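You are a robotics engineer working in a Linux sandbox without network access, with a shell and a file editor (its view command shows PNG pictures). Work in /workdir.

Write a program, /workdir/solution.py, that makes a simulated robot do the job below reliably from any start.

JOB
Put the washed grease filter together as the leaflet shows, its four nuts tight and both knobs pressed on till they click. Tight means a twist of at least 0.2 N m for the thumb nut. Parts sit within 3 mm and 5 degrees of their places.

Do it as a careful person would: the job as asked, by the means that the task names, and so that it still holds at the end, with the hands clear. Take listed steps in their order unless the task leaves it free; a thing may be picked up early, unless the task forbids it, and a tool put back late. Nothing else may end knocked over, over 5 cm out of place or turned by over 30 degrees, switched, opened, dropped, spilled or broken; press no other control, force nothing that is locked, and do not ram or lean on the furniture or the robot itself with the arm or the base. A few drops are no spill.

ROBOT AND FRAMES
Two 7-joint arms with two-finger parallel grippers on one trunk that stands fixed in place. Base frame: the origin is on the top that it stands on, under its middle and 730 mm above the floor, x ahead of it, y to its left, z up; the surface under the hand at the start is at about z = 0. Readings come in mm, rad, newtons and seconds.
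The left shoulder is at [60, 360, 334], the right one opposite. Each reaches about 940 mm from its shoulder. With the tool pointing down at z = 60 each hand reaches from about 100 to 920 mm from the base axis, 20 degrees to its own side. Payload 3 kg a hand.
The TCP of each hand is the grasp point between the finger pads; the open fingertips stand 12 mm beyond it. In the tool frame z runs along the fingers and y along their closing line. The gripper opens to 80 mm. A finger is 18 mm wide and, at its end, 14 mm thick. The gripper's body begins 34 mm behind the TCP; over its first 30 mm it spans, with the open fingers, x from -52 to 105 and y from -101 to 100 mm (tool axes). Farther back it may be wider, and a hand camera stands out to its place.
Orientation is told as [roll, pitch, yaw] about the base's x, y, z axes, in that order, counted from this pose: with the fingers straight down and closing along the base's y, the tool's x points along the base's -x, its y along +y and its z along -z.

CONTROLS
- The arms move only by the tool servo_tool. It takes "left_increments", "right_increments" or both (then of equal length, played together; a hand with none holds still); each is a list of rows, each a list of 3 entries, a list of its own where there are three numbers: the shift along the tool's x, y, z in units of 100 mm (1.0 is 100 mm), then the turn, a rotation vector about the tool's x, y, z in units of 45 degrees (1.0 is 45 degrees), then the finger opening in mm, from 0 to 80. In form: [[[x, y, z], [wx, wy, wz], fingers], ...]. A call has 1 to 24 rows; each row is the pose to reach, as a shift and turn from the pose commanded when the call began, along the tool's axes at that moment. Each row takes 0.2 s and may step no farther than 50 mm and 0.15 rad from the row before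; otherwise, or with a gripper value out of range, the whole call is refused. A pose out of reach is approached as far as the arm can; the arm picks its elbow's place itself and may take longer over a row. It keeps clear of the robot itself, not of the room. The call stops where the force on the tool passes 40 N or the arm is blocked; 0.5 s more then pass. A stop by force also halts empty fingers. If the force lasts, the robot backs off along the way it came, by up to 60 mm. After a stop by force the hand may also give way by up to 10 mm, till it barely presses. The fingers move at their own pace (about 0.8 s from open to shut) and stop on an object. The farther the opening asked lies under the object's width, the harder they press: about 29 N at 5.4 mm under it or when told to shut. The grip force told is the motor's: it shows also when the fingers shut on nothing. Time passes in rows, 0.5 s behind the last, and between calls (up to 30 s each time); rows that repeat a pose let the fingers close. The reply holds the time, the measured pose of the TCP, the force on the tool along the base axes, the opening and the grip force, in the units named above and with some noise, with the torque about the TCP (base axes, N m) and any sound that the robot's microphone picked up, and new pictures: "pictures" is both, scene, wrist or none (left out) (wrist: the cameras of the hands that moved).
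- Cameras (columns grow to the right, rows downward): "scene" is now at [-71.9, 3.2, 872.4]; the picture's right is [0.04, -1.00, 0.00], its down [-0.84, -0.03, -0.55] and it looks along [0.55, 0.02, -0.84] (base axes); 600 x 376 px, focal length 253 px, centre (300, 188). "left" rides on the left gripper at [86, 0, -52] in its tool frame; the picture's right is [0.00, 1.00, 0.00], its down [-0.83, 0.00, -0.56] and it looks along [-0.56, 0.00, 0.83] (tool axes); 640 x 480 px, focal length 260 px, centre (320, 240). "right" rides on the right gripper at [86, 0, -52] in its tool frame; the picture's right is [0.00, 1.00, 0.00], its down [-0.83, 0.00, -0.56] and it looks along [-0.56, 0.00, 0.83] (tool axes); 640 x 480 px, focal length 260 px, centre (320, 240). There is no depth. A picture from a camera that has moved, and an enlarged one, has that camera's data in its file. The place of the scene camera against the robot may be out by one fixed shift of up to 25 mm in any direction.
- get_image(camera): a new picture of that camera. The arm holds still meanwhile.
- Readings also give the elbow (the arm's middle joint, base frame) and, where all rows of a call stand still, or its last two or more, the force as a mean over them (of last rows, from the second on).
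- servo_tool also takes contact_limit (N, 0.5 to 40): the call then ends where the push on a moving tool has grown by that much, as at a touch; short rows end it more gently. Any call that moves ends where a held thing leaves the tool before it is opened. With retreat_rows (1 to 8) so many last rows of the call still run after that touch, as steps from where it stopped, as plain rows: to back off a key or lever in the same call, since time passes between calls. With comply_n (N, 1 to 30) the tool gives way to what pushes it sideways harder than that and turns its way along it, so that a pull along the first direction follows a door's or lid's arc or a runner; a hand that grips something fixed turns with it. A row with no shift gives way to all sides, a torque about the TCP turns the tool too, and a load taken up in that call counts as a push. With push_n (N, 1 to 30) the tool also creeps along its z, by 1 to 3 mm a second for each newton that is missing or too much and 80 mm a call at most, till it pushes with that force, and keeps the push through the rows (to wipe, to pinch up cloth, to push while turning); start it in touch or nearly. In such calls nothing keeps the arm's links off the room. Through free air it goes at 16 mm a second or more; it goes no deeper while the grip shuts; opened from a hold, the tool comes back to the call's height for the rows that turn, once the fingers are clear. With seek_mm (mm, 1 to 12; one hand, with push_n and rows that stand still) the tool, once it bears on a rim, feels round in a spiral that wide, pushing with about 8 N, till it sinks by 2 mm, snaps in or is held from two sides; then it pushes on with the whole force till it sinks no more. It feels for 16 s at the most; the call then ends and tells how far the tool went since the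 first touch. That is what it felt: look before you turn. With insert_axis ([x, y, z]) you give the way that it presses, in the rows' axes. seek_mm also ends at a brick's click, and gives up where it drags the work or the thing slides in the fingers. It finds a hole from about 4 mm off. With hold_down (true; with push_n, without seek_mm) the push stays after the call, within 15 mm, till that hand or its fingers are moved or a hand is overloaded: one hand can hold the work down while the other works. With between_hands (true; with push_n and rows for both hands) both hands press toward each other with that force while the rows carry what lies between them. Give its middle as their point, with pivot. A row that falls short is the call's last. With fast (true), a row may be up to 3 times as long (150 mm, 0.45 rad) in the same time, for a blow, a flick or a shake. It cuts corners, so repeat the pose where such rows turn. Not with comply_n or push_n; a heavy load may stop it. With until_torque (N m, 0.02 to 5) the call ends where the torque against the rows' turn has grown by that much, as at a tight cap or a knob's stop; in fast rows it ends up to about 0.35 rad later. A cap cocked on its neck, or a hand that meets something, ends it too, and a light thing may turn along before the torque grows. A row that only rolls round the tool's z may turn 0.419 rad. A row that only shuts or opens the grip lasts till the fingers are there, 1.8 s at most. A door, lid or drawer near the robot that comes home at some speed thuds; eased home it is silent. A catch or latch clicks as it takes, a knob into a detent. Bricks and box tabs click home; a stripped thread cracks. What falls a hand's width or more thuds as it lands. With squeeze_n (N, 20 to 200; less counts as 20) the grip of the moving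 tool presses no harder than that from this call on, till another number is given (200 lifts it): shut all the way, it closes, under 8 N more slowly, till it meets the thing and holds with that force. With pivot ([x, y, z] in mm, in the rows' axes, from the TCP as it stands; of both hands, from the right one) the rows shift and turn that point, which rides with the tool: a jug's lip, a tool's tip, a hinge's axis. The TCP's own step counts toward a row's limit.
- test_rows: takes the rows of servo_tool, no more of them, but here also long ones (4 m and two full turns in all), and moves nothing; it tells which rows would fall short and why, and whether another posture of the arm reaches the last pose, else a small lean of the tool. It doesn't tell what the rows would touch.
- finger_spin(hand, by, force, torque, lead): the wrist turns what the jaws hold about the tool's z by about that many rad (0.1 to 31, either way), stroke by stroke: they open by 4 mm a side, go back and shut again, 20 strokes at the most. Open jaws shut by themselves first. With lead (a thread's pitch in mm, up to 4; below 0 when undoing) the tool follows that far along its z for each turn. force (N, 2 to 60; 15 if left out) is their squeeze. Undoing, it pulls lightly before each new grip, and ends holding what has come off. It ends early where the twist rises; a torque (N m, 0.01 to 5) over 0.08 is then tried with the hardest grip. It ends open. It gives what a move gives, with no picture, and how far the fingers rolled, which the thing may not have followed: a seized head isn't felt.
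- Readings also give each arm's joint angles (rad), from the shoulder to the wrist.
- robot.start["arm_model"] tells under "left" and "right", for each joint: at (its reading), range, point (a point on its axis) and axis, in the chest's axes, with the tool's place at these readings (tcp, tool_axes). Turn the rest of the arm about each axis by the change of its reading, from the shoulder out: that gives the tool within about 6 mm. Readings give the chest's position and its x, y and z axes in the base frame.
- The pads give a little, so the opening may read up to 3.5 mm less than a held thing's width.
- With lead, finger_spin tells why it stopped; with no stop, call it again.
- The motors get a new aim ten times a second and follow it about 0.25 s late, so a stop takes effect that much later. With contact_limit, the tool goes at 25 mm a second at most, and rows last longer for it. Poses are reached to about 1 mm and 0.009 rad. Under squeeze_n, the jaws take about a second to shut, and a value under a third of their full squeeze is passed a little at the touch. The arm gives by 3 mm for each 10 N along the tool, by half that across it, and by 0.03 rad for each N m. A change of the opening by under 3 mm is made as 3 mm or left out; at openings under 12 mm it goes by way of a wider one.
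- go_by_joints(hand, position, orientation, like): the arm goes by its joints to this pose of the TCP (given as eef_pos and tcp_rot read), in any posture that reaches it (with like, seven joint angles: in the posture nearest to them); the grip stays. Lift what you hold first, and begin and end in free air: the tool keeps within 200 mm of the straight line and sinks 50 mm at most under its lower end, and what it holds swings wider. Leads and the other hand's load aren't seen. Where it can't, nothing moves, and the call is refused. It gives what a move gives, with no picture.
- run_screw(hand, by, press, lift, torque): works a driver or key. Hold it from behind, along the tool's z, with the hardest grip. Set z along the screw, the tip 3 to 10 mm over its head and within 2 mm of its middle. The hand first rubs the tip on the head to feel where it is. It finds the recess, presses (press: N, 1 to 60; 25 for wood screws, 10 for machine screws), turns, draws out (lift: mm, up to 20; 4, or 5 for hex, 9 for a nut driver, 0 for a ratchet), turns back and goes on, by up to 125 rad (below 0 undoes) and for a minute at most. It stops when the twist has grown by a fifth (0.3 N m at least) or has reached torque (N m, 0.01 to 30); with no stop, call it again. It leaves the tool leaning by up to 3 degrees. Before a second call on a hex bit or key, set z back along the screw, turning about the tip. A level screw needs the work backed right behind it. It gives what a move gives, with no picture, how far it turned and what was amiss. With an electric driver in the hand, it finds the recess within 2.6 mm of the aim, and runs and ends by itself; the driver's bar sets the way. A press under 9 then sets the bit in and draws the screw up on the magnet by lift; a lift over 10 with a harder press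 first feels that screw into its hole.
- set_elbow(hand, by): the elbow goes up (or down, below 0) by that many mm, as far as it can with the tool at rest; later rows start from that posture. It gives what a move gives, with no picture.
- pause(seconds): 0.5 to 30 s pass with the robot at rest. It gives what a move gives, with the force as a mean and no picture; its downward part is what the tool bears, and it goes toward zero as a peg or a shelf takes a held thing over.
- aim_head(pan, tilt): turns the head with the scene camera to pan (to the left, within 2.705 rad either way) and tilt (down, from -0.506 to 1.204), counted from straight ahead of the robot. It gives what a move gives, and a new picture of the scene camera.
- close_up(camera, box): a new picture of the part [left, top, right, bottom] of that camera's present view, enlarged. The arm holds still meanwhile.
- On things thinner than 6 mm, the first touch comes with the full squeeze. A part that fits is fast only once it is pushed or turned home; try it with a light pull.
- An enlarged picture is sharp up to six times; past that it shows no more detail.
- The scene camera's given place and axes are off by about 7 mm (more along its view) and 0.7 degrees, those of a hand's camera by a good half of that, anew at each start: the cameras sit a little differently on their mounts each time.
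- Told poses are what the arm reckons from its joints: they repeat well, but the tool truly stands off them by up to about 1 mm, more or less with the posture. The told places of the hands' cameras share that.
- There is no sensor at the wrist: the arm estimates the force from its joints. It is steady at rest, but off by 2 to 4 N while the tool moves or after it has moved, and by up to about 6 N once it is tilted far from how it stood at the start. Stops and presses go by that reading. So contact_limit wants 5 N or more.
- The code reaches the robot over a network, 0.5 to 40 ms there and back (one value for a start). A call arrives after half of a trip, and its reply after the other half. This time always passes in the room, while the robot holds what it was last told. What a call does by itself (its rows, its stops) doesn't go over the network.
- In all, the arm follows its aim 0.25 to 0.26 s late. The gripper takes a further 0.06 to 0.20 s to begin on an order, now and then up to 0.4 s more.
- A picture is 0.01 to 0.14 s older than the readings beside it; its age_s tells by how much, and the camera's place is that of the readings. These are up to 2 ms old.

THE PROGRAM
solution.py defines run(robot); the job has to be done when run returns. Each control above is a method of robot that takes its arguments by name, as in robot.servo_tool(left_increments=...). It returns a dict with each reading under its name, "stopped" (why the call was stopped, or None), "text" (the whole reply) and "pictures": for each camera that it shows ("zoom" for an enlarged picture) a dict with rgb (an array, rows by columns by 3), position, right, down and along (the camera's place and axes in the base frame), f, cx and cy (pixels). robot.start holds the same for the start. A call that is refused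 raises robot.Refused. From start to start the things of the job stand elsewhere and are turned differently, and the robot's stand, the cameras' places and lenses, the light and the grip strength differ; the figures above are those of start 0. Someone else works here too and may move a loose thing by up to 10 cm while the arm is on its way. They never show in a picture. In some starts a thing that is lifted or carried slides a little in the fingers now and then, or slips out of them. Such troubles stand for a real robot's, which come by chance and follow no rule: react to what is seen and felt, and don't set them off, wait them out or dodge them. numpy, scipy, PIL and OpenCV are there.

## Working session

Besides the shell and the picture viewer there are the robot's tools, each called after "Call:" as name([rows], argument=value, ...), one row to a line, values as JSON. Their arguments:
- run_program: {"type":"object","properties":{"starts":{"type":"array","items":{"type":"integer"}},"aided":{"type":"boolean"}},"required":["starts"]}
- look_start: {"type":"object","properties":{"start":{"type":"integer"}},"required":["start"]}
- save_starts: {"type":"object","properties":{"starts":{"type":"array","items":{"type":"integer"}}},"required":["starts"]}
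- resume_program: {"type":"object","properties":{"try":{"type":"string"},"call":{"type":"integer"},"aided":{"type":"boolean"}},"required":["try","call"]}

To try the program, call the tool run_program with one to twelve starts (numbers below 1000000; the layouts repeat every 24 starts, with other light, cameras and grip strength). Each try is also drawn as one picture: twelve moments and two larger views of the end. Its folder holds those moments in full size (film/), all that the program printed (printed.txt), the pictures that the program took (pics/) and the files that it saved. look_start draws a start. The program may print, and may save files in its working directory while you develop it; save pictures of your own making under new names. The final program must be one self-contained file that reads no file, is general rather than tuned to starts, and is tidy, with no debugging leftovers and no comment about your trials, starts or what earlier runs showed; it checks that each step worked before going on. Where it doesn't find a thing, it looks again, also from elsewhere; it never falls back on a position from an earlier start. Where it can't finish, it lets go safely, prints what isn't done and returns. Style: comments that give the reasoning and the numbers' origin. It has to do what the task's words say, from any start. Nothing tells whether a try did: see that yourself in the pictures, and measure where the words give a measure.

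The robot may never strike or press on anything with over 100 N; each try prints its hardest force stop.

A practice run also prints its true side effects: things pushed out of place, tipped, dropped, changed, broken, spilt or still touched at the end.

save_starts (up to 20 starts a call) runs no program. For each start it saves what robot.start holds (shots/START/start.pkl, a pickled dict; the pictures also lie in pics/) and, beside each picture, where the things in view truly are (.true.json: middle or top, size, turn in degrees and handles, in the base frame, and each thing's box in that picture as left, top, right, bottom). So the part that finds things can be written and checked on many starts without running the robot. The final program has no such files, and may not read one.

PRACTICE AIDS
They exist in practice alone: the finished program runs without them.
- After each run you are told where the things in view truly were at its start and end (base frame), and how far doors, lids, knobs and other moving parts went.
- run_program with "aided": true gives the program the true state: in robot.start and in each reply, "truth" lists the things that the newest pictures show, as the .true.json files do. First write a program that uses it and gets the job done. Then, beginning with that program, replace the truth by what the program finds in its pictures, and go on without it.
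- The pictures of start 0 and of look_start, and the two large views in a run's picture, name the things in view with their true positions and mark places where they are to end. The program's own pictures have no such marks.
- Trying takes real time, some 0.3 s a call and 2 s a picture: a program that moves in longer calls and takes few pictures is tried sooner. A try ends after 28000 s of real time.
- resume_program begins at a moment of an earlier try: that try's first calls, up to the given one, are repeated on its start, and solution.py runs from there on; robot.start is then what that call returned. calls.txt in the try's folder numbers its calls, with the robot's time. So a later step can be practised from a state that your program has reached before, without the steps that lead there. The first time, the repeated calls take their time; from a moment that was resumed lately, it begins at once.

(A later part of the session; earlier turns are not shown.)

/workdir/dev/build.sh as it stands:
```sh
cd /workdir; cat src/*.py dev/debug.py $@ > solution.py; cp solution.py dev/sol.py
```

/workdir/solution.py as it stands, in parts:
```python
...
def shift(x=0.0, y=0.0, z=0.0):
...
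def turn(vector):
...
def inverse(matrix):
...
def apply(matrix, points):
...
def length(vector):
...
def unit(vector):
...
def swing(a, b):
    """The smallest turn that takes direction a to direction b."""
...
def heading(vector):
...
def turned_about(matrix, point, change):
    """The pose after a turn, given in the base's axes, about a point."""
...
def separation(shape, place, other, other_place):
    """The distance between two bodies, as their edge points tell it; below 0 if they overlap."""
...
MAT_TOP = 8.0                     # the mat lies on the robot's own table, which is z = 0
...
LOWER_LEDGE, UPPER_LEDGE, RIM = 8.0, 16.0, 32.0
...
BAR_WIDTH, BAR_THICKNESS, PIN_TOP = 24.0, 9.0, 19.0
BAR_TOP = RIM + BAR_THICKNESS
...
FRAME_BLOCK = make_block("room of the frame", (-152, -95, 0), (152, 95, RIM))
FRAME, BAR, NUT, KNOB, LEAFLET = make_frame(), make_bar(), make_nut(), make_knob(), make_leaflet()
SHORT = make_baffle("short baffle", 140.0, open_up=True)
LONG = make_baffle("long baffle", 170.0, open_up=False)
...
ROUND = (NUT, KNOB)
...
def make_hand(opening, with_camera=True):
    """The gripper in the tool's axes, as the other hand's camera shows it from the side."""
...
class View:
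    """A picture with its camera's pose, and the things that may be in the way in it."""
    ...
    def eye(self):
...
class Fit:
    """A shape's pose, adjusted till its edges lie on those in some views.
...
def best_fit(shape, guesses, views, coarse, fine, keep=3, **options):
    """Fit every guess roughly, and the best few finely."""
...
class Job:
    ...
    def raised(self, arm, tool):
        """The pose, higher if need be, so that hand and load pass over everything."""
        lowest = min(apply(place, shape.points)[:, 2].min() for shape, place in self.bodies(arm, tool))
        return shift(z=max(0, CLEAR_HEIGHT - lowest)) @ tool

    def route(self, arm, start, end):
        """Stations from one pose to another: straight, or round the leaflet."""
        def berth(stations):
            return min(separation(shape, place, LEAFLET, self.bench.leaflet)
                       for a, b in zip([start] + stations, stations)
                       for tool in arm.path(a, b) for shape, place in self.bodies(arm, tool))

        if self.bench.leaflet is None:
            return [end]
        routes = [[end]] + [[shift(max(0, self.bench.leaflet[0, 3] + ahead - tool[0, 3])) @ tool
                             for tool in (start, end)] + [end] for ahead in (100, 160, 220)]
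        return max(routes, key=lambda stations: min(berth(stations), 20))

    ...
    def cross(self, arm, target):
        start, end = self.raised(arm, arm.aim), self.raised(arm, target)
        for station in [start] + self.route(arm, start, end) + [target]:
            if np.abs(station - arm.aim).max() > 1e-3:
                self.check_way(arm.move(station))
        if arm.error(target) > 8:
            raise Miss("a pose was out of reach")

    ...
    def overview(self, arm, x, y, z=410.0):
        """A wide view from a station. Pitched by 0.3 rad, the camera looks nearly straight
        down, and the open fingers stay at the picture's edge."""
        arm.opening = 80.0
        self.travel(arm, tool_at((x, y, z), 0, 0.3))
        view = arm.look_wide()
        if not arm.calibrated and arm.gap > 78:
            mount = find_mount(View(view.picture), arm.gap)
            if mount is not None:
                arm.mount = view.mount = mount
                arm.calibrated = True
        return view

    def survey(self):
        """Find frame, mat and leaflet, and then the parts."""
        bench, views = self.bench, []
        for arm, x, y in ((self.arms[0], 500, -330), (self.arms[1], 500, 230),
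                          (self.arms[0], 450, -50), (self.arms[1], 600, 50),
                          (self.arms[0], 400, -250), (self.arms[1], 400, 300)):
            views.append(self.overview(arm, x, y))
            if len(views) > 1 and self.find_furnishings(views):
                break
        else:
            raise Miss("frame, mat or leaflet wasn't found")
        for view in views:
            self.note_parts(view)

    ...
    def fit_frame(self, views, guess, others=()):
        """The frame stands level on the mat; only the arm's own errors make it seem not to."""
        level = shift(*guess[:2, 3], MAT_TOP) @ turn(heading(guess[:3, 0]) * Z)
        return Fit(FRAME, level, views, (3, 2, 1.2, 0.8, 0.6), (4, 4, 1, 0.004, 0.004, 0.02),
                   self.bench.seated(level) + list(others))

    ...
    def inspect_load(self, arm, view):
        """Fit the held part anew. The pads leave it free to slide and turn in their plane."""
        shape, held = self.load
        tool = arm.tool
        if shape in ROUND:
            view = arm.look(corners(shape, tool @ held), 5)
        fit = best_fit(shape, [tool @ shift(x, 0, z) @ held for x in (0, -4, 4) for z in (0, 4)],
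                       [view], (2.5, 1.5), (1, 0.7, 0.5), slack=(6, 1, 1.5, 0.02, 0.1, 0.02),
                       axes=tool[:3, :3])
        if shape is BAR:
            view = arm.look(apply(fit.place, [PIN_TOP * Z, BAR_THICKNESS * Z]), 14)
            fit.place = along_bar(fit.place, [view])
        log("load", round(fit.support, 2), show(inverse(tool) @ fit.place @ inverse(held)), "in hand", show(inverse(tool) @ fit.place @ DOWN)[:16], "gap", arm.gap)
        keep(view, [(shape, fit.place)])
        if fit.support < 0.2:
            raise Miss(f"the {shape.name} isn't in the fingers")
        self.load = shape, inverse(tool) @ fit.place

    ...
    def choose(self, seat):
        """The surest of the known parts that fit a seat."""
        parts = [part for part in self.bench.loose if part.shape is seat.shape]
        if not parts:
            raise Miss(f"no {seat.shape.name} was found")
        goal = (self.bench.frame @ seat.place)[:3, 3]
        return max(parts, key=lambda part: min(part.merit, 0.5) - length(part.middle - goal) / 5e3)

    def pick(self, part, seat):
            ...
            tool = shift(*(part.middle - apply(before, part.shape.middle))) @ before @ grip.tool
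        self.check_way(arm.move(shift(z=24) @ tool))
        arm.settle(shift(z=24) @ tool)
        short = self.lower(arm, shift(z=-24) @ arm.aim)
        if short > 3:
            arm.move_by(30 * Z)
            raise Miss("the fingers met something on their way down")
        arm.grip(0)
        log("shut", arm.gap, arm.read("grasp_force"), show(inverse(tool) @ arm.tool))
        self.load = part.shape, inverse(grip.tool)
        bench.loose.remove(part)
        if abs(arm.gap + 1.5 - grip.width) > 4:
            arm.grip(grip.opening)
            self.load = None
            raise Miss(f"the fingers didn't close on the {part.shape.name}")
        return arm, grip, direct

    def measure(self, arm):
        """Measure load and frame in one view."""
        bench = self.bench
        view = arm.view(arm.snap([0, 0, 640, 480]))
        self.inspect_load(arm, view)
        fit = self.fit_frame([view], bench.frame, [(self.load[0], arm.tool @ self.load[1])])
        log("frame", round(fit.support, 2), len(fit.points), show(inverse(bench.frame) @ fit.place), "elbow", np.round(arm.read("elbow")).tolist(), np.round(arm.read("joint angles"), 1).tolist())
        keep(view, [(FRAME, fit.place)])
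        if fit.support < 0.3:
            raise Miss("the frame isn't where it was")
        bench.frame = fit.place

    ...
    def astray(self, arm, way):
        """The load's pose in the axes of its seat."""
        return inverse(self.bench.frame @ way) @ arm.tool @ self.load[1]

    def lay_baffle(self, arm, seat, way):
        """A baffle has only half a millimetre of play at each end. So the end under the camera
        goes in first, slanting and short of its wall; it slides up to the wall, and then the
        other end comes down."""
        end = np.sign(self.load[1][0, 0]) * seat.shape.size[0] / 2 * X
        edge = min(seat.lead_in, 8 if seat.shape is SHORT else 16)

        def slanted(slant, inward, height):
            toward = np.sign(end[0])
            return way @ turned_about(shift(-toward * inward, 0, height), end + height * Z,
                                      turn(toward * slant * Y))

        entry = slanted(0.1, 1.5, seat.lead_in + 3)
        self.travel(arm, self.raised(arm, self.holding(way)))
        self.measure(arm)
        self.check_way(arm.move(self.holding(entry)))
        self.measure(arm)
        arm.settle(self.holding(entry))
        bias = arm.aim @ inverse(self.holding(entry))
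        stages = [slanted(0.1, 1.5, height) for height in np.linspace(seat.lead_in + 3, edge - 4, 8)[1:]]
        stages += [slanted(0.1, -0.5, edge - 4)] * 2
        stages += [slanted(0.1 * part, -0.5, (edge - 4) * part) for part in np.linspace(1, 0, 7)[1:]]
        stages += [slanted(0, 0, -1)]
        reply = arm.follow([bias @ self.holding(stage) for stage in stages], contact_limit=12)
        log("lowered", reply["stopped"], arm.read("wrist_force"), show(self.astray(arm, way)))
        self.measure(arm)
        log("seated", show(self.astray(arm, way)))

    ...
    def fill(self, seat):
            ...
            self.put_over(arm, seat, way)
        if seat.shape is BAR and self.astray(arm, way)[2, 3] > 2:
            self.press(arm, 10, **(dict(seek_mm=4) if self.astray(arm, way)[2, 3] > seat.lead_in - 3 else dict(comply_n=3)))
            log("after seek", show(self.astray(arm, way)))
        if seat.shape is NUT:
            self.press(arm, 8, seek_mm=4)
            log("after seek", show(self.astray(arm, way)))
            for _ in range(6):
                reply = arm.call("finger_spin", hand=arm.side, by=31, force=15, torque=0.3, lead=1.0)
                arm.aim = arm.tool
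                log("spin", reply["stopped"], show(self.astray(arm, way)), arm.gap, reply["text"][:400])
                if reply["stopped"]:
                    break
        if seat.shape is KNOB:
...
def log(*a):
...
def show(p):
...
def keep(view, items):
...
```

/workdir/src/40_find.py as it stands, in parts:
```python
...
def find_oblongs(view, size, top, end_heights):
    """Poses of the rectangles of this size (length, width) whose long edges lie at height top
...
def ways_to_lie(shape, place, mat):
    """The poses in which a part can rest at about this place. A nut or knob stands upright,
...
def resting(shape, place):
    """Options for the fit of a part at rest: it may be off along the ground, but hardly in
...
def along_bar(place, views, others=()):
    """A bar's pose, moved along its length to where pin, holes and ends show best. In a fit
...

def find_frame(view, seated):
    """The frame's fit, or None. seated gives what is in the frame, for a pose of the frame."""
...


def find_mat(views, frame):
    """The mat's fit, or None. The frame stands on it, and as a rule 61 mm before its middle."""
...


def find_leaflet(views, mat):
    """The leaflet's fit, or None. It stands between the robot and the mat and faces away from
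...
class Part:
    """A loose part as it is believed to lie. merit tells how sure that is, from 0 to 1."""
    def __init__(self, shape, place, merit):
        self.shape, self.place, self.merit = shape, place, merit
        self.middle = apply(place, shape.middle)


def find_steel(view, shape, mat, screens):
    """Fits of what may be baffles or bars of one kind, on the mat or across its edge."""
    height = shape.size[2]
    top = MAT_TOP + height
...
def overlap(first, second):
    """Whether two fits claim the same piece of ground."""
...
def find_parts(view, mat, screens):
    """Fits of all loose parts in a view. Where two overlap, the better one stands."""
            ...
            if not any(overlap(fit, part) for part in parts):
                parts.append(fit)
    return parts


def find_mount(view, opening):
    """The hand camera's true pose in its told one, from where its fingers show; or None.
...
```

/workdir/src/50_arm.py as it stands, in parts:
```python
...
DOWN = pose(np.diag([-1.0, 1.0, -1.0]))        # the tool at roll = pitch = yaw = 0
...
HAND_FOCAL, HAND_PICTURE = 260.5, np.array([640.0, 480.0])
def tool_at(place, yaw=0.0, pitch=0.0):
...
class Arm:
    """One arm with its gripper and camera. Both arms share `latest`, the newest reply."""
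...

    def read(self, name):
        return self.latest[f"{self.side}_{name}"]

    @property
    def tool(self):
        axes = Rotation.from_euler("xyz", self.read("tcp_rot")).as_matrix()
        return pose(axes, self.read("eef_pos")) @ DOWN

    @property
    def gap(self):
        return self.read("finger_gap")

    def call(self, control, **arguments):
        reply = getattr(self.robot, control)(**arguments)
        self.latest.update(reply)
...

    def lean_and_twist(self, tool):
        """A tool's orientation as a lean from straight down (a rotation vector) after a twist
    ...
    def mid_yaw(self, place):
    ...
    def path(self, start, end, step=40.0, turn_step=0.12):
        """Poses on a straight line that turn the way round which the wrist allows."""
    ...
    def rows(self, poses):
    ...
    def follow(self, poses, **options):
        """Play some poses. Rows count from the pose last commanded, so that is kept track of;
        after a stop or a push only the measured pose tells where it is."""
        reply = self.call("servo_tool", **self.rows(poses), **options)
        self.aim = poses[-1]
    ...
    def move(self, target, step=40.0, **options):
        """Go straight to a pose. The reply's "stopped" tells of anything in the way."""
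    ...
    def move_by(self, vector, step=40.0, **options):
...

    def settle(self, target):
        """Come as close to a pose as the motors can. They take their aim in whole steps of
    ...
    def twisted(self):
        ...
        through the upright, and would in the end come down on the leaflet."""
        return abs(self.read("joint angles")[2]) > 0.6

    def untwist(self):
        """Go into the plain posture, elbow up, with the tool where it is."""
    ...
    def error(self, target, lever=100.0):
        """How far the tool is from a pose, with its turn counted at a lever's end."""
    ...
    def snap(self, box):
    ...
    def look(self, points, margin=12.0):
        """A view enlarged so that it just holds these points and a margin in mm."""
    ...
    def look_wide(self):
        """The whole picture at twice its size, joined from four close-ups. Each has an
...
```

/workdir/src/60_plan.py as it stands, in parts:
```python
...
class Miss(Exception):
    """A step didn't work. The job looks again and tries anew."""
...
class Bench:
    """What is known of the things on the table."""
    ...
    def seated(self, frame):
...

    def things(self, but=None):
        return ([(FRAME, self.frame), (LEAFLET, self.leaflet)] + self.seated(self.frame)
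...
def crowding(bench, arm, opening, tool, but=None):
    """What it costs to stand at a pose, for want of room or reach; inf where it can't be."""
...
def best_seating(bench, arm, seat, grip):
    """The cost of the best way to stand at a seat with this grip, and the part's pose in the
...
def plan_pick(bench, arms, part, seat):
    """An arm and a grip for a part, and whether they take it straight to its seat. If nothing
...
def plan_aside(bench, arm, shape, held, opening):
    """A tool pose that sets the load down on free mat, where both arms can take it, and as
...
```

Call:
resume_program(try="015_start1", call=245)

```text
start 1: the program ran to its end; ended at 575 s after 66 calls; force stops 0; side effects: none; picture: runs/019_start1/film.png
truly, at the start (base frame, mm): filter frame middle [437.0, 18.0, 37.0], turned 90.0 degrees; short baffle middle [622.0, -429.0, 16.0], turned 3.0 degrees; short baffle middle [590.0, -212.0, 16.0], turned 135.0 degrees; short baffle middle [498.0, -240.0, 16.0], turned -180.0 degrees; short baffle middle [432.0, -240.0, 16.0], turned -180.0 degrees; short baffle middle [351.0, -277.0, 16.0], turned 174.0 degrees; long baffle middle [595.0, 290.0, 16.0], turned -180.0 degrees; long baffle middle [525.0, 290.0, 16.0], turned -180.0 degrees; long baffle middle [455.0, 290.0, 16.0], turned -180.0 degrees; long baffle middle [385.0, 289.0, 16.0], turned -180.0 degrees; clamp bar middle [632.0, 19.0, 18.0], turned 90.0 degrees; clamp bar middle [576.0, 18.0, 18.0], turned 90.0 degrees; lifting knob middle [461.0, -349.0, 20.0], turned -44.0 degrees; lifting knob middle [427.0, -419.0, 20.0], turned -34.0 degrees; thumb nut middle [395.0, 466.0, 16.0], turned 117.0 degrees; thumb nut middle [659.0, 286.0, 16.0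], turned -155.0 degrees
truly, at the end (base frame, mm): filter frame middle [436.0, 18.0, 37.0], turned 90.0 degrees; short baffle middle [437.0, 18.0, 24.0], turned -90.0 degrees; short baffle middle [435.0, 130.0, 24.0], turned 90.0 degrees; short baffle middle [436.0, -38.0, 24.0], turned 90.0 degrees; short baffle middle [437.0, -94.0, 24.0], turned 90.0 degrees; short baffle middle [435.0, 74.0, 24.0], turned 91.0 degrees; long baffle middle [436.0, 45.0, 32.0], turned -90.0 degrees; long baffle middle [437.0, -10.0, 32.0], turned -89.0 degrees; long baffle middle [436.0, -66.0, 32.0], turned -90.0 degrees; long baffle middle [436.0, 102.0, 32.0], turned -89.0 degrees; clamp bar middle [510.0, 17.0, 50.0], turned 91.0 degrees; clamp bar middle [362.0, 18.0, 50.0], turned 90.0 degrees; lifting knob middle [461.0, -349.0, 20.0], turned -44.0 degrees; lifting knob middle [427.0, -419.0, 20.0], turned -34.0 degrees; thumb nut middle [395.0, 466.0, 16.0], turned 117.0 degrees; thumb nut middle [509.0, 159.0, 57.0], turned 116.0 degrees
285.7 9.5|1.3 -3.5 -1.9) was (659.3 285.5 8.6|1.2 -1.2 0.6)
   k 2   93 shut 24.6 44.8 (-0.3 -0.4 0.3|-0.7 0.0 -0.1)
 104 load 0.82 (1.3 0.0 -0.8|0.1 1.9 -0.0) in hand (1.8 0.0 13.7|0. gap 24.6
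   k 3  104 frame 0.7 132 (0.8 0.7 1.2|-0.1 -0.1 0.0) elbow [218.0, 303.0, 614.0] [0.3, 0.3, 0.1, 2.4, -0.1, 0.4, -1.1]
   k 4  115 lowered 7.35 [0.6, -0.3, 0.6] (-0.3 -0.1 7.4|0.1 0.3 0.3)
 115 start (509.5 159.2 70.4|-1.2 -1.4 -89.5) 24.6 [0.6, -0.3, 0.6] [-0.04, 0.2, 0.1] -1.11 
 132 1 (509.4 159.0 70.3|-0.2 -2.1 -146.9) 38.9 [1.1, -0.5, 0.7] [-0.11, 0.24, 0.13] -1.92 {'stopped': None, 'time_s': 433.5, 'fingers rolled': 0.995, 'strokes': 1}
 168 3 (509.3 158.9 69.9|-0.6 2.4 161.1) 38.9 [0.1, -0.4, -0.4] [0.13, 0.15, 0.01] -2.67 {'stopped': None, 'time_s': 451.0, 'fingers rolled': 3.002, 'strokes': 3}
 219 6 (509.5 159.1 69.9|-0.1 2.8 177.4) 38.9 [0.3, 0.6, -0.1] [-0.12, 0.16, 0.2] -2.38 {'stopped': None, 'time_s': 479.5, 'fingers rolled': 6.004, 'strokes': 3}
 229 shut (509.6 158.9 69.8|-0.0 0.4 79.9) 24.9 [-0.5, -0.4, 0.2] [-0.05, -0.07, 0.2] 1.65 
 239 turned (509.8 158.9 69.2|0.1 0.3 141.6) 24.9 [-2.4, 0.2, 1.5] [0.12, -0.17, 0.06] -2.89 {'stopped': None, 'time_s': 493.0}
 250 shut (509.2 158.3 69.1|-0.3 0.3 79.7) 24.9 [1.3, 0.0, 0.7] [-0.07, 0.13, 0.06] 1.65 
 262 turned (509.7 158.7 68.2|-0.3 0.1 141.5) 24.9 [3.3, 1.0, 0.6] [-0.3, 0.22, 0.15] -2.89 {'stopped': None, 'time_s': 509.8}
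 276 shut (509.3 158.5 68.0|-0.4 0.2 79.7) 24.9 [0.0, -0.6, -0.2] [0.06, 0.12, 0.09] 1.64 
 287 turned (509.7 158.7 67.4|-0.1 0.0 141.6) 24.9 [-2.7, 0.7, 0.0] [0.17, 0.0, 0.1] -2.88 {'stopped': None, 'time_s': 525.8}
 300 shut (509.4 158.9 67.2|-0.2 0.2 79.8) 24.9 [0.2, -0.5, 0.7] [0.11, 0.08, 0.02] 1.66 
 313 turned (509.2 159.1 66.8|0.0 0.1 141.9) 24.9 [-1.0, -1.3, 0.8] [0.19, -0.01, 0.13] -2.88 {'stopped': None, 'time_s': 542.5}
 325 shut (509.2 158.4 65.9|-0.0 0.3 79.7) 25.2 [-3.8, 0.6, 0.2] [-0.12, 0.06, 0.14] 1.65 
 335 turned (509.7 158.7 65.3|0.2 0.1 141.8) 25.2 [-1.7, 0.0, 0.5] [0.0, 0.03, -0.14] -2.88 {'stopped': None, 'time_s': 558.2}
 348 shut (509.0 158.9 65.4|-0.1 0.1 80.0) 25.2 [-1.6, -0.7, 1.3] [-0.03, 0.06, -0.06] 1.64 
 357 turned (509.0 158.9 65.2|-0.2 0.3 -19.2) 25.2 [0.0, 0.8, 0.3] [0.01, -0.04, 0.22] 0.14 {'stopped': 'stopped in row 6 (left hand): the torque grew by the amount asked; the commanded pose is now the measured one', 'time_s': 573.0, 'stopped in row 6 (left hand)': 'the torque grew by the amount asked; the commanded pose is now the measured one'}
```

```bash
cd /workdir && cat > src/70_job.py <<'EOF'
# ------------------------------------------------------------------- moving about and looking

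CLEAR_HEIGHT = MAT_TOP + BAR_TOP + 24 + 8      # 8 mm over the knobs of the finished filter
TOUCH = 7.0                                    # N; the force reading wanders by up to 4


def corners(shape, place):
    low, high = shape.points.min(axis=0), shape.points.max(axis=0)
    return apply(place, [(x, y, z) for x in (low[0], high[0]) for y in (low[1], high[1])
                         for z in (low[2], high[2])])


def unhindered(reply):
    if reply["stopped"]:
        raise Miss(reply["stopped"])


class Worker:
    """Both arms at the bench: gets them about, and keeps what is known up to date."""

    def __init__(self, robot):
        latest = dict(robot.start)
        self.right, self.left = self.arms = [Arm(robot, side, latest) for side in ("right", "left")]
        self.bench = Bench()
        self.refuted = []          # things that looked like parts from afar, but not close up

    def raised(self, arm, tool):
        """The pose, higher if need be, so that hand and load pass over everything."""
        lowest = min(apply(place, shape.points)[:, 2].min() for shape, place in arm.bodies(tool))
        return shift(z=max(0, CLEAR_HEIGHT - lowest)) @ tool

    def route(self, arm, start, end):
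        """Stations from one pose to another: straight, or round the leaflet."""
        leaflet = self.bench.leaflet
        if leaflet is None:
            return [end]

        def berth(stations):
            return min(separation(shape, place, LEAFLET, leaflet)
                       for a, b in zip([start] + stations, stations)
                       for tool in arm.path(a, b) for shape, place in arm.bodies(tool))

        routes = [[end]] + [[shift(max(0, leaflet[0, 3] + ahead - tool[0, 3])) @ tool
                             for tool in (start, end)] + [end] for ahead in (100, 160, 220)]
        return max(routes, key=lambda stations: min(berth(stations), 20))

    def cross(self, arm, target):
        """Up, across and down to a pose in free air."""
        start, end = self.raised(arm, arm.aim), self.raised(arm, target)
        for station in [start] + self.route(arm, start, end) + [target]:
            if not np.allclose(station, arm.aim, atol=0.01):
                unhindered(arm.move(station))
        if arm.error(target) > 8:
            raise Miss("a pose was out of reach")

    def travel(self, arm, target):
        """Go to a pose in free air, after the other arm has made way."""
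        other = self.left if arm is self.right else self.right
        if length(other.aim[:3, 3] - target[:3, 3]) < 400 or other.aim[1, 3] * other.sign < 200:
            self.park(other)
        if arm.twisted and not arm.load and length(target[:3, 3] - arm.aim[:3, 3]) > 100:
            # By its joints the tool may sink 50 mm and stray; up here it is over the leaflet.
            out = unit((target[:3, 3] - arm.shoulder) * (1, 1, 0))
            self.cross(arm, tool_at(arm.shoulder + 560 * out + 10 * Z, heading(out)))
            arm.untwist()
        self.cross(arm, target)

    def park(self, arm):
        self.cross(arm, tool_at((560, 620 * arm.sign, 300)))

    def overview(self, arm, x, y, z):
        """A wide view from a station. Pitched by 0.3 rad, the camera looks nearly straight
        down, and the open fingers stay at the picture's edge."""
        arm.opening = 80.0
        self.travel(arm, tool_at((x, y, z), 0, 0.3))
        view = arm.look_wide()
        if not arm.calibrated:
            mount = find_mount(View(view.picture), arm.gap)
            if mount is not None:
                arm.mount, arm.calibrated, view.mount = mount, True, mount
        return view

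    def survey(self):
        """Find frame, mat, leaflet and parts. As a rule one view from each side shows all."""
        views = []
        for arm, x, y in ((self.right, 500, -330), (self.left, 500, 230), (self.right, 450, -50),
                          (self.left, 600, 50), (self.right, 400, -250), (self.left, 400, 300)):
            views.append(self.overview(arm, x, y, 410))
            if len(views) > 1 and self.note_furnishings(views):
                break
        else:
            raise Miss("frame, mat or leaflet wasn't found")
        self.bench.loose = []
        for view in views:
            self.note_parts(view)

    def note_furnishings(self, views):
        bench = self.bench
        frames = list(filter(None, (find_frame(view, bench) for view in views)))
        if not frames:
            return False
        bench.frame = self.fit_frame(views, max(frames, key=lambda fit: fit.score).place).place
        if bench.mat is None:
            mat = find_mat(views, bench.frame)
            bench.mat = mat and mat.place
        if bench.mat is not None:
            nearest = sorted(views, key=lambda view: abs(view.eye[1] - bench.frame[1, 3]))
            leaflet = find_leaflet(nearest, bench.mat)
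            bench.leaflet = leaflet.place if leaflet else bench.leaflet
        return bench.leaflet is not None

    def fit_frame(self, views, guess, others=()):
        """The frame stands level on the mat; only the arm's own errors make it seem not to."""
        level = shift(*guess[:2, 3], MAT_TOP) @ turn(heading(guess[:3, 0]) * Z)
        return Fit(FRAME, level, views, (3, 2, 1.2, 0.8, 0.6), (4, 4, 1, 0.004, 0.004, 0.02),
                   self.bench.seated(level) + list(others))

    def note_parts(self, view):
        bench = self.bench
        screens = [(FRAME_BLOCK, bench.frame), (LEAFLET, bench.leaflet)] + bench.seated(bench.frame)
        for found in find_parts(view, bench.mat, screens):
            rivals = [part for part in bench.loose if overlap(found, part)]
            found.merit /= 1 + sum(part.shape is found.shape and overlap(found, part)
                                   for part in self.refuted)
            if all(found.merit > part.merit for part in rivals):
                bench.loose = [part for part in bench.loose if part not in rivals] + [found]
        # More of a kind than there are seats for can't be: the least sure ones are mistakes.
        bench.loose.sort(key=lambda part: -part.merit)
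        bench.loose = [part for i, part in enumerate(bench.loose)
                       if sum(better.shape is part.shape for better in bench.loose[:i])
                       < bench.wanted(part.shape)]
        log("parts", [(p.shape.name[:2] + p.shape.name[-1], round(float(p.merit), 2), *np.round(p.middle).astype(int).tolist()) for p in bench.loose])

    def find(self, seat):
        """The part to take for a seat. If none is surely known, look from more stations."""
        bench = self.bench
        goal = (bench.frame @ seat.place)[:3, 3]
        # Over the mat: both halves, the middle, the far edge, both ends, the near edge.
        stations = [(0, -300), (0, 300), (60, 0), (130, -250), (130, 250), (0, -520), (0, 520),
                    (-130, -300), (-130, 300)]
        while True:
            parts = [part for part in bench.loose if part.shape is seat.shape]
            best = max(parts, default=None, key=lambda part: min(part.merit, 0.5)
                       - length(part.middle - goal) / 5e3 - 0.1 * part.misses)
            if best and (best.merit > 0.35 or not stations):
                return best
            if not stations:
                raise Miss(f"no {seat.shape.name} was found")
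            x, y, _ = apply(bench.mat, (*stations.pop(0), 0))
            self.note_parts(self.overview(self.left if y > 0 else self.right, x, y, 320))

    def inspect(self, arm, part, roughly):
        """Fit a loose part anew in a close view. If it isn't there, it is struck off."""
        bench, shape = self.bench, part.shape
        view = arm.look(corners(shape, part.place), 25 if roughly else 12)
        guesses, options = [part.place], resting(shape, part.place)
        if roughly:
            ways = [] if bench.over_frame(part.middle) else ways_to_lie(shape, part.place, bench.mat)
            guesses = [shift(x, y) @ way for way in ways or guesses
                       for x in (-6, 0, 6) for y in (-6, 0, 6)]
        if bench.over_frame(part.middle):
            options["slack"] = (6, 6, 4, 0.15, 0.1, 0.15)
        fit = best_fit(shape, guesses, [view], (3, 2, 1.5) if roughly else (1.5,), (1.2, 0.8, 0.6),
                       others=bench.things(part), **options)
        log("inspect", shape.name, round(fit.support, 2), show(fit.place), "was", show(part.place))
        keep(view, [(shape, fit.place)])
        if fit.support < 0.4:
            bench.loose.remove(part)
            self.refuted.append(part)
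            raise Miss(f"a {shape.name} isn't where it was thought to be")
        part.place, part.merit = fit.place, max(part.merit, fit.support)
        if shape is BAR:
            part.place = along_bar(fit.place, [view], bench.things(part))
        if shape in ROUND and abs(fit.place[2, 2]) > 0.99:      # the fit's tilt is just noise
            part.place = turned_about(fit.place, fit.middle,
                                      swing(fit.place[:3, 2], np.sign(fit.place[2, 2]) * Z))

    def inspect_load(self, arm, view=None):
        """Fit the held part anew. The pads leave it free to slide and turn in their plane."""
        shape, tool = arm.load.shape, arm.tool
        if not arm.holds:
            raise Miss(f"the {shape.name} has left the fingers")
        if shape in ROUND or view is None:
            view = arm.look(corners(shape, tool @ arm.held), 8)
        options = dict(slack=(6, 1, 1.5, 0.02, 0.1, 0.02), axes=tool[:3, :3])
        fit = best_fit(shape, [tool @ shift(x, 0, z) @ arm.held for x in (0, -4, 4) for z in (0, 4)],
                       [view], (2.5, 1.5), (1, 0.7, 0.5), **options)
        if fit.support < 0.55:
            slid = [tool @ shift(x, 0, z) @ turn(pitch * Y) @ arm.held for x in range(-15, 16, 5)
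                    for z in (-4, 0, 4, 8) for pitch in (0, -0.15, 0.15, -0.4, 0.4)]
            fit = best_fit(shape, [fit.place] + slid, [view], (3, 2, 1.5), (1, 0.7, 0.5), **options)
        if shape is BAR:
            fit.place = along_bar(fit.place, [arm.look(apply(fit.place, [PIN_TOP * Z, 9 * Z]), 14)])
        log("load", round(fit.support, 2), show(inverse(tool) @ fit.place @ inverse(arm.held)), "in hand", show(inverse(tool) @ fit.place @ DOWN)[:16], "gap", arm.gap)
        keep(view, [(shape, fit.place)])
        if fit.support < 0.3:
            raise Miss(f"the {shape.name} doesn't show in the fingers")
        arm.held = inverse(tool) @ fit.place

    def inspect_frame(self, arm):
        """Fit the frame, and the load if there is one, in the same view."""
        view = arm.view(arm.snap([0, 0, *HAND_PICTURE]))
        if arm.load:
            self.inspect_load(arm, view)
        fit = self.fit_frame([view], self.bench.frame, arm.bodies(arm.tool)[1:])
        log("frame", round(fit.support, 2), len(fit.points), show(inverse(self.bench.frame) @ fit.place), "q3", arm.read("joint angles")[2], "elbow", round(arm.read("elbow")[2]))
        keep(view, [(FRAME, fit.place)])
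        if fit.support < 0.35:
            raise Miss("the frame isn't where it was")
        self.bench.frame = fit.place
        return view


# ------------------------------------------------------------------------------------ job

THREAD_PITCH = 1.0
TWIST = 0.35                       # N m: the 0.2 asked for, and what the reading may be off


class Job(Worker):
    def work(self):
        for seat in self.bench.seats:
            # A nut on its head takes three rounds; the rest is for things that go wrong.
            for _ in range(12):
                try:
                    if self.bench.leaflet is None:
                        self.survey()
                    self.fill(seat)
                except Miss as miss:
                    print(f"Trying again: {miss}.")
                    self.recover()
                if seat.filled:
                    break
            else:
                return

    def fill(self, seat):
        part = self.find(seat)
        arm, direct = self.pick(part, seat)
        if not direct:
            self.lay_aside(arm)
            return
        way = best_seating(self.bench, arm, seat, arm.grasp)[1]
        {SHORT: self.lay_baffle, LONG: self.lay_baffle, BAR: self.lay_bar, NUT: self.screw_nut,
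         KNOB: self.press_knob}[seat.shape](arm, seat, way)
        self.confirm(arm, seat, way)

    def recover(self):
        """Empty the hands and look at everything afresh."""
        for step in [functools.partial(self.free_hand, arm) for arm in self.arms] + [self.survey]:
            try:
                step()
            except Miss as miss:
                print(f"While starting over: {miss}.")

    def free_hand(self, arm):
        arm.aim = arm.tool
        try:
            if arm.holds:
                self.lay_aside(arm, measure=False)
        finally:
            if arm.holds:          # no better place was found, so set it down where it is
                self.lower(arm, shift(z=10 - arm.tool[2, 3]) @ arm.tool)
            if arm.load:
                self.let_go(arm)

    def lower(self, arm, target):
        """Go down to a pose gently. Tells how much of the way was left at a touch."""
        arm.move(target, 2.0, contact_limit=TOUCH)
        return arm.tool[2, 3] - target[2, 3]

    def let_go(self, arm):
        arm.grip(arm.grasp.release)
        arm.load = None

    # -- taking up and laying aside

    def pick(self, part, seat):
        """Take a part up. Gives the arm, and whether it can go straight to the seat."""
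        bench = self.bench
        part.misses += 1
        try:
            arm, grip, _ = plan_pick(bench, self.arms, part, seat)
            above = shift(z=95) @ part.place @ grip.tool
        except Miss:               # a close look may yet show a way
            arm = min(self.arms, key=lambda arm: abs(length(part.middle - arm.shoulder) - 550))
            above = tool_at(part.middle + (40, 0, 170), 0, 0.3)
        arm.opening = 60.0
        self.travel(arm, above)
        self.inspect(arm, part, roughly=True)
        arm, grip, direct = plan_pick(bench, self.arms, part, seat)
        log("pick", arm.side, direct, show(grip.tool @ DOWN), grip.opening)
        tool = part.place @ grip.tool
        if arm.error(shift(z=45) @ tool) > 70:
            self.travel(arm, shift(z=80) @ tool)
        arm.opening = grip.opening
        unhindered(arm.move(shift(z=45) @ tool))
        before = part.middle
        self.inspect(arm, part, roughly=False)
        # A round part's turn about its own axis is of no account.
        tool = shift(*part.middle - before) @ tool if part.shape in ROUND else part.place @ grip.tool
        unhindered(arm.move(shift(z=24) @ tool))
        arm.settle(shift(z=24) @ tool)
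        if self.lower(arm, shift(z=-24) @ arm.aim) > 3:
            raise Miss(f"the fingers met something on their way to a {part.shape.name}")
        arm.grip(0, squeeze_n=200)
        log("shut", arm.gap, arm.read("grasp_force"), show(inverse(tool) @ arm.tool))
        arm.load, arm.grasp, arm.held = part, grip, inverse(tool) @ part.place
        if part.shape in ROUND:
            arm.held = inverse(grip.tool)
        bench.loose.remove(part)
        if not arm.holds:
            raise Miss(f"the fingers didn't close on the {part.shape.name}")
        return arm, direct

    def lay_aside(self, arm, measure=True):
        part = arm.load
        unhindered(arm.move(self.raised(arm, arm.aim)))
        if measure:
            self.inspect_load(arm)
        tool = plan_aside(self.bench, arm, part.shape, arm.held, arm.grasp.opening)
        log("aside", show(tool @ DOWN), "part", show(tool @ arm.held))
        self.travel(arm, shift(z=14) @ tool)
        arm.settle(shift(z=14) @ tool)
        self.lower(arm, shift(z=-14) @ arm.aim)
        part.place, part.misses = arm.tool @ arm.held, 0
        arm.grip(arm.grasp.opening)
        arm.load = None
        self.bench.loose.append(part)

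    # -- putting in

    def holding(self, arm, place):
        """The tool's pose that holds the load at a pose given in the frame's axes."""
        return self.bench.frame @ place @ inverse(arm.held)

    def astray(self, arm, way):
        """The load's pose in the axes of its seat."""
        return inverse(self.bench.frame @ way) @ arm.tool @ arm.held

    def line_up(self, arm, way, entry):
        """Go to where the load is about to meet the frame, and measure there once more."""
        if crowding(self.bench, arm, arm.grasp.release, self.holding(arm, way)) == np.inf:
            raise Miss(f"the {arm.load.shape.name} has slid too far in the fingers")
        unhindered(arm.move(self.holding(arm, entry)))
        if arm.load.shape in (SHORT, LONG):
            self.inspect_frame(arm)
        else:                      # too little of the frame shows from here
            self.inspect_load(arm)
        if arm.error(self.holding(arm, entry)) > 3:
            unhindered(arm.move(self.holding(arm, entry)))
        arm.settle(self.holding(arm, entry))

    def lay_baffle(self, arm, seat, way):
        """A baffle has about a millimetre of play along its length, and the motors aim no finer
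        than that. So the end under the camera goes in first, slanting and short of its wall;
        it slides up to the wall, and then the other end comes down."""
        toward, half = np.sign(arm.held[0, 0]), seat.shape.size[0] / 2
        inside = (UPPER_LEDGE if seat.shape is SHORT else RIM) - seat.place[2, 3] - 4

        def slanted(slant, short_by, height):
            return way @ turned_about(shift(-toward * short_by, 0, height),
                                      (toward * half, 0, height), turn(toward * slant * Y))

        entry = slanted(0.1, 1.5, seat.lead_in + 3)
        stages = [slanted(0.1, 1.5, z) for z in np.linspace(seat.lead_in + 1, inside, 7)]
        stages += [slanted(0.1, -0.3, inside)] * 2
        stages += [slanted(0.1 * part, -0.3, inside * part) for part in np.linspace(1, 0, 7)[1:]]
        stages += [slanted(0, 0, -1)]
        self.travel(arm, self.raised(arm, self.holding(arm, entry)))
        self.inspect_frame(arm)
        for _ in range(3):
            self.line_up(arm, way, entry)
            offset = arm.aim @ inverse(self.holding(arm, entry))
            reply = arm.follow([offset @ self.holding(arm, stage) for stage in stages], contact_limit=12)
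            self.inspect_frame(arm)
            log("seated", reply["stopped"], arm.read("wrist_force"), show(self.astray(arm, way)))
            # Caught on a ledge or tooth, an end would be 8 mm up at least.
            if apply(self.astray(arm, way), [half * X, -half * X])[:, 2].max() < 5.5:
                return
            unhindered(arm.move_by(20 * Z, 10.0))
        raise Miss(f"the {seat.shape.name} doesn't go in")

    def push(self, arm, force, **options):
        reply = arm.call("servo_tool", **arm.rows([arm.aim] * 5), push_n=force, **options)
        arm.aim = arm.tool
        log("push", force, options, reply["stopped"], reply.get("heard"), reply.get(f"the {arm.side} tool went since the first touch"))
        return reply

    def put_over(self, arm, seat, way):
        """Lower a bar, nut or knob over its studs or pin till it bears. Gives its height."""
        entry = shift(z=seat.lead_in + 4) @ way
        above = self.raised(arm, self.holding(arm, entry))
        if seat.shape is BAR:      # from here the camera sees the nearer studs past the bar
            above = shift(*(self.bench.frame - above)[:2, 3] / 2, 25) @ above @ shift(-70)
        self.travel(arm, above)
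        self.inspect_frame(arm)
        self.travel(arm, self.raised(arm, self.holding(arm, entry)))
        self.line_up(arm, way, entry)
        self.lower(arm, shift(z=-seat.lead_in - 5) @ arm.aim)
        log("lowered", arm.read("wrist_force"), show(self.astray(arm, way)))
        return self.astray(arm, way)[2, 3]

    def lay_bar(self, arm, seat, way):
        if self.put_over(arm, seat, way) > seat.lead_in - 3:         # it lies on the studs' ends
            self.push(arm, 10, seek_mm=4)
        elif self.astray(arm, way)[2, 3] > 2:                        # it rubs on them
            self.push(arm, 8, comply_n=3)
        log("bar", show(self.astray(arm, way)))
        if self.astray(arm, way)[2, 3] > seat.lead_in - 6:
            raise Miss("the clamp bar doesn't go over the studs")

    def screw_nut(self, arm, seat, way):
        """The nut slips 10 mm over the stud, and then has six turns of thread to go."""
        if self.put_over(arm, seat, way) > 10:
            self.push(arm, 8, seek_mm=4)
        height = self.astray(arm, way)[2, 3]
        log("nut", show(self.astray(arm, way)))
        if not 3 < height < 10:
            raise Miss("the thumb nut doesn't go over the stud")
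        # Pads that took the nut squarely tell its axis better than the camera does.
        axis = apply(arm.tool @ arm.held, NUT.middle + 4 * Z)
        if length(axis[:2] - arm.tool[:2, 3]) < 2.5:
            axis[:2] = arm.tool[:2, 3]
        self.let_go(arm)
        unhindered(arm.move(tool_at(axis, heading(-arm.tool[:3, 0]))))
        sweep, lowest = self.sweep(arm, axis - height * Z), axis[2] - height + 0.5
        turned = 0.0
        while turned < 12 * 2 * np.pi:
            arm.opening = NUT.size[0] + 8
            arm.roll(axis, sweep[0], 0)
            arm.grip(0, squeeze_n=20)          # so lightly that it slips before it harms the thread
            sink = min(axis[2] - lowest, THREAD_PITCH * (sweep[0] - sweep[1]) / (2 * np.pi))
            reply = arm.roll(axis, sweep[1], sink, until_torque=0.25)
            turned += sweep[0] - arm.lean_and_twist(arm.tool)[1]
            # The arm gives by 0.15 mm for each newton sideways, which tells of an axis that is off.
            force = np.array(arm.read("wrist_force")) * (1, 1, 0)
            log("stroke", round(turned, 1), arm.gap, arm.read("wrist_force"), show(arm.tool @ DOWN), reply["stopped"] and reply["stopped"][:60])
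            axis = np.r_[axis[:2], max(arm.tool[2, 3], lowest)] + 0.12 * force * (length(force) > 5)
            arm.grip(NUT.size[0] + 8, squeeze_n=200)
            if reply["stopped"] and turned > 4 * 2 * np.pi:
                break
        for _ in range(4):
            arm.roll(axis, np.mean(sweep) + 0.5, 0)
            reply = arm.call("finger_spin", hand=arm.side, by=3.0, force=25, torque=TWIST,
                             lead=THREAD_PITCH)
            arm.aim = arm.tool
            log("spin", reply["stopped"], reply.get("fingers rolled"), reply.get("heard"), show(arm.tool @ DOWN))
            if "torque asked" in (reply["stopped"] or ""):
                return
        raise Miss("the thumb nut doesn't come tight")

    def sweep(self, arm, place):
        """The longest run of twists in which the hand is free at a place: from and to."""
        twists = np.linspace(2.6, -2.6, 27)
        runs = [[]]
        for twist in twists:
            tool = tool_at(place, arm.mid_yaw(place) + twist)
            if separation(make_hand(40.0), tool, LEAFLET, self.bench.leaflet) > 6:
                runs[-1].append(twist)
            else:
                runs.append([])
        run = max(runs, key=len)
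        if len(run) < 3:
            raise Miss("there is no room to turn the thumb nut")
        return run[0], run[-1]

    def press_knob(self, arm, seat, way):
        """The knob bears on the pin's head and has to be pushed over it."""
        self.put_over(arm, seat, way)
        for options in (dict(comply_n=3), dict(seek_mm=4)):
            if self.push(arm, 30, **options).get("heard") or self.astray(arm, way)[2, 3] < 2:
                log("knob", show(self.astray(arm, way)))
                return
            arm.move_by(10 * Z)
        raise Miss("the knob doesn't click")

    def confirm(self, arm, seat, way):
        """Let go, rise, and see that the part sits where it should."""
        bench, shape = self.bench, seat.shape
        if arm.load:
            self.let_go(arm)
        unhindered(arm.move_by(50 * Z))
        if shape is BAR:
            self.travel(arm, shift(z=60) @ arm.aim @ shift(-60))
        view = self.inspect_frame(arm)
        goal, half = bench.frame @ way, shape.size[0] / 2
        if shape in ROUND:
            view = arm.look(corners(shape, goal), 15)
            guesses = [shift(z=z) @ goal for z in (0, 3, 6, 10, 17)]
            slack = (0.7, 0.7, 4, 0.02, 0.02, 0.02)
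        else:                      # seated, or with either end caught on something
            guesses = [goal] + [goal @ turned_about(np.eye(4), -side * half * X,
                                                    turn(-side * z / half / 2 * Y))
                                for side in (-1, 1) for z in (8, 16, 25)]
            slack = (1.5, 1.5, 1, 0.02, 0.02, 0.02)
        fit = best_fit(shape, guesses, [view], (2, 1.5), (1, 0.7, 0.5), slack=slack,
                       others=bench.things())
        off = inverse(goal) @ fit.place
        log("confirm", shape.name, round(fit.support, 2), show(off))
        keep(view, [(shape, fit.place)])
        if fit.support < 0.3 or apply(off, [half * X, -half * X])[:, 2].max() > 4:
            raise Miss(f"the {shape.name} doesn't sit in its place")
        seat.filled = True


def run(robot):
    job = Job(robot)
    job.work()
    for arm in job.arms:
        job.free_hand(arm)
        job.park(arm)
    missing = [seat.shape.name for seat in job.bench.seats if not seat.filled]
    print("Not done: " + ", ".join(missing) + "." if missing else "The filter is together.")
EOF
python3 - <<'EOF'
s=open('src/50_arm.py').read()
s=s.replace('''
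    def read(self''','''        self.load = self.grasp = self.held = None          # a part, its grip, its pose in the tool's

    def read(self''')
s=s.replace('''    def call(self''','''    @property
    def holds(self):
        """Whether the fingers stand as far apart as the grip on their load would have them."""
        return bool(self.load) and max(0.7, self.grasp.width - 3.5) < self.gap < self.grasp.width + 2

    def bodies(self, tool):
        """Hand and load with their poses, for a pose of the tool."""
        load = [(self.load.shape, tool @ self.held)] if self.load else []
        return [(make_hand(self.opening or self.grasp.width), tool)] + load

    def call(self''')
s=s.replace('''    def settle(self''','''    def roll(self, place, twist, sink, **options):
        """Turn the upright tool about a place to a twist, sinking by so many mm on the way.
        A row that only rolls may turn 0.419 rad; the first one rights the tool."""
        twist_now = self.lean_and_twist(self.aim)[1]
        parts = np.linspace(0, 1, int(abs(twist - twist_now) / 0.38) + 2)
        return self.follow([tool_at(place - sink * part * Z, self.mid_yaw(place) + twist_now
                                    + part * (twist - twist_now)) for part in parts], **options)

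    def settle(self''')
open('src/50_arm.py','w').write(s)
s=open('src/60_plan.py').read()
s=s.replace('''    def things(self''','''    def wanted(self, shape):
        return sum(seat.shape is shape and not seat.filled for seat in self.seats)

    def over_frame(self, point):
        return (np.abs(apply(inverse(self.frame), point)[:2]) < FRAME_BLOCK.boxes[0, 1, :2] + 5).all()

    def things(self''')
open('src/60_plan.py','w').write(s)
s=open('src/40_find.py').read()
s=s.replace('''        self.shape, self.place, self.merit = shape, place, merit
        self.middle = apply(place, shape.middle)
''','''        self.shape, self.place, self.merit = shape, place, merit
        self.misses = 0            # how often taking it has been tried in vain

    @property
    def middle(self):
        return apply(self.place, self.shape.middle)
''')
s=s.replace("                parts.append(fit)\n    return parts","                parts.append(Part(fit.shape, fit.place, fit.merit))\n    return parts")
a=s.index("def find_frame("); b=s.index("def find_mat(")
s=s[:a]+'''def find_frame(view, bench):
    """The frame's fit, or None. It looks alike either way round, so the way is taken that is
    nearer to how it stood before."""
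    fits, before = [], Y if bench.frame is None else bench.frame[:3, 0]
    for spot in find_oblongs(view, (304, 190), MAT_TOP + RIM, [MAT_TOP + RIM])[:6]:
        guess = spot @ shift(z=-RIM) @ turn(np.pi * Z * (spot[:3, 0] @ before < 0))
        fits.append(Fit(FRAME, guess, [view], (5, 4, 3, 2, 1.5, 1, 1),
                        (10, 10, 4, 0.02, 0.02, 0.1), bench.seated(guess)))
    return max((fit for fit in fits if fit.support > 0.4), key=lambda fit: fit.score, default=None)


'''+s[b:]
open('src/40_find.py','w').write(s)
EOF
sh dev/build.sh; python3 -c "import solution"; python3 -m pyflakes solution.py 2>&1 | head
```

```text
python3.13: No module named pyflakes
```

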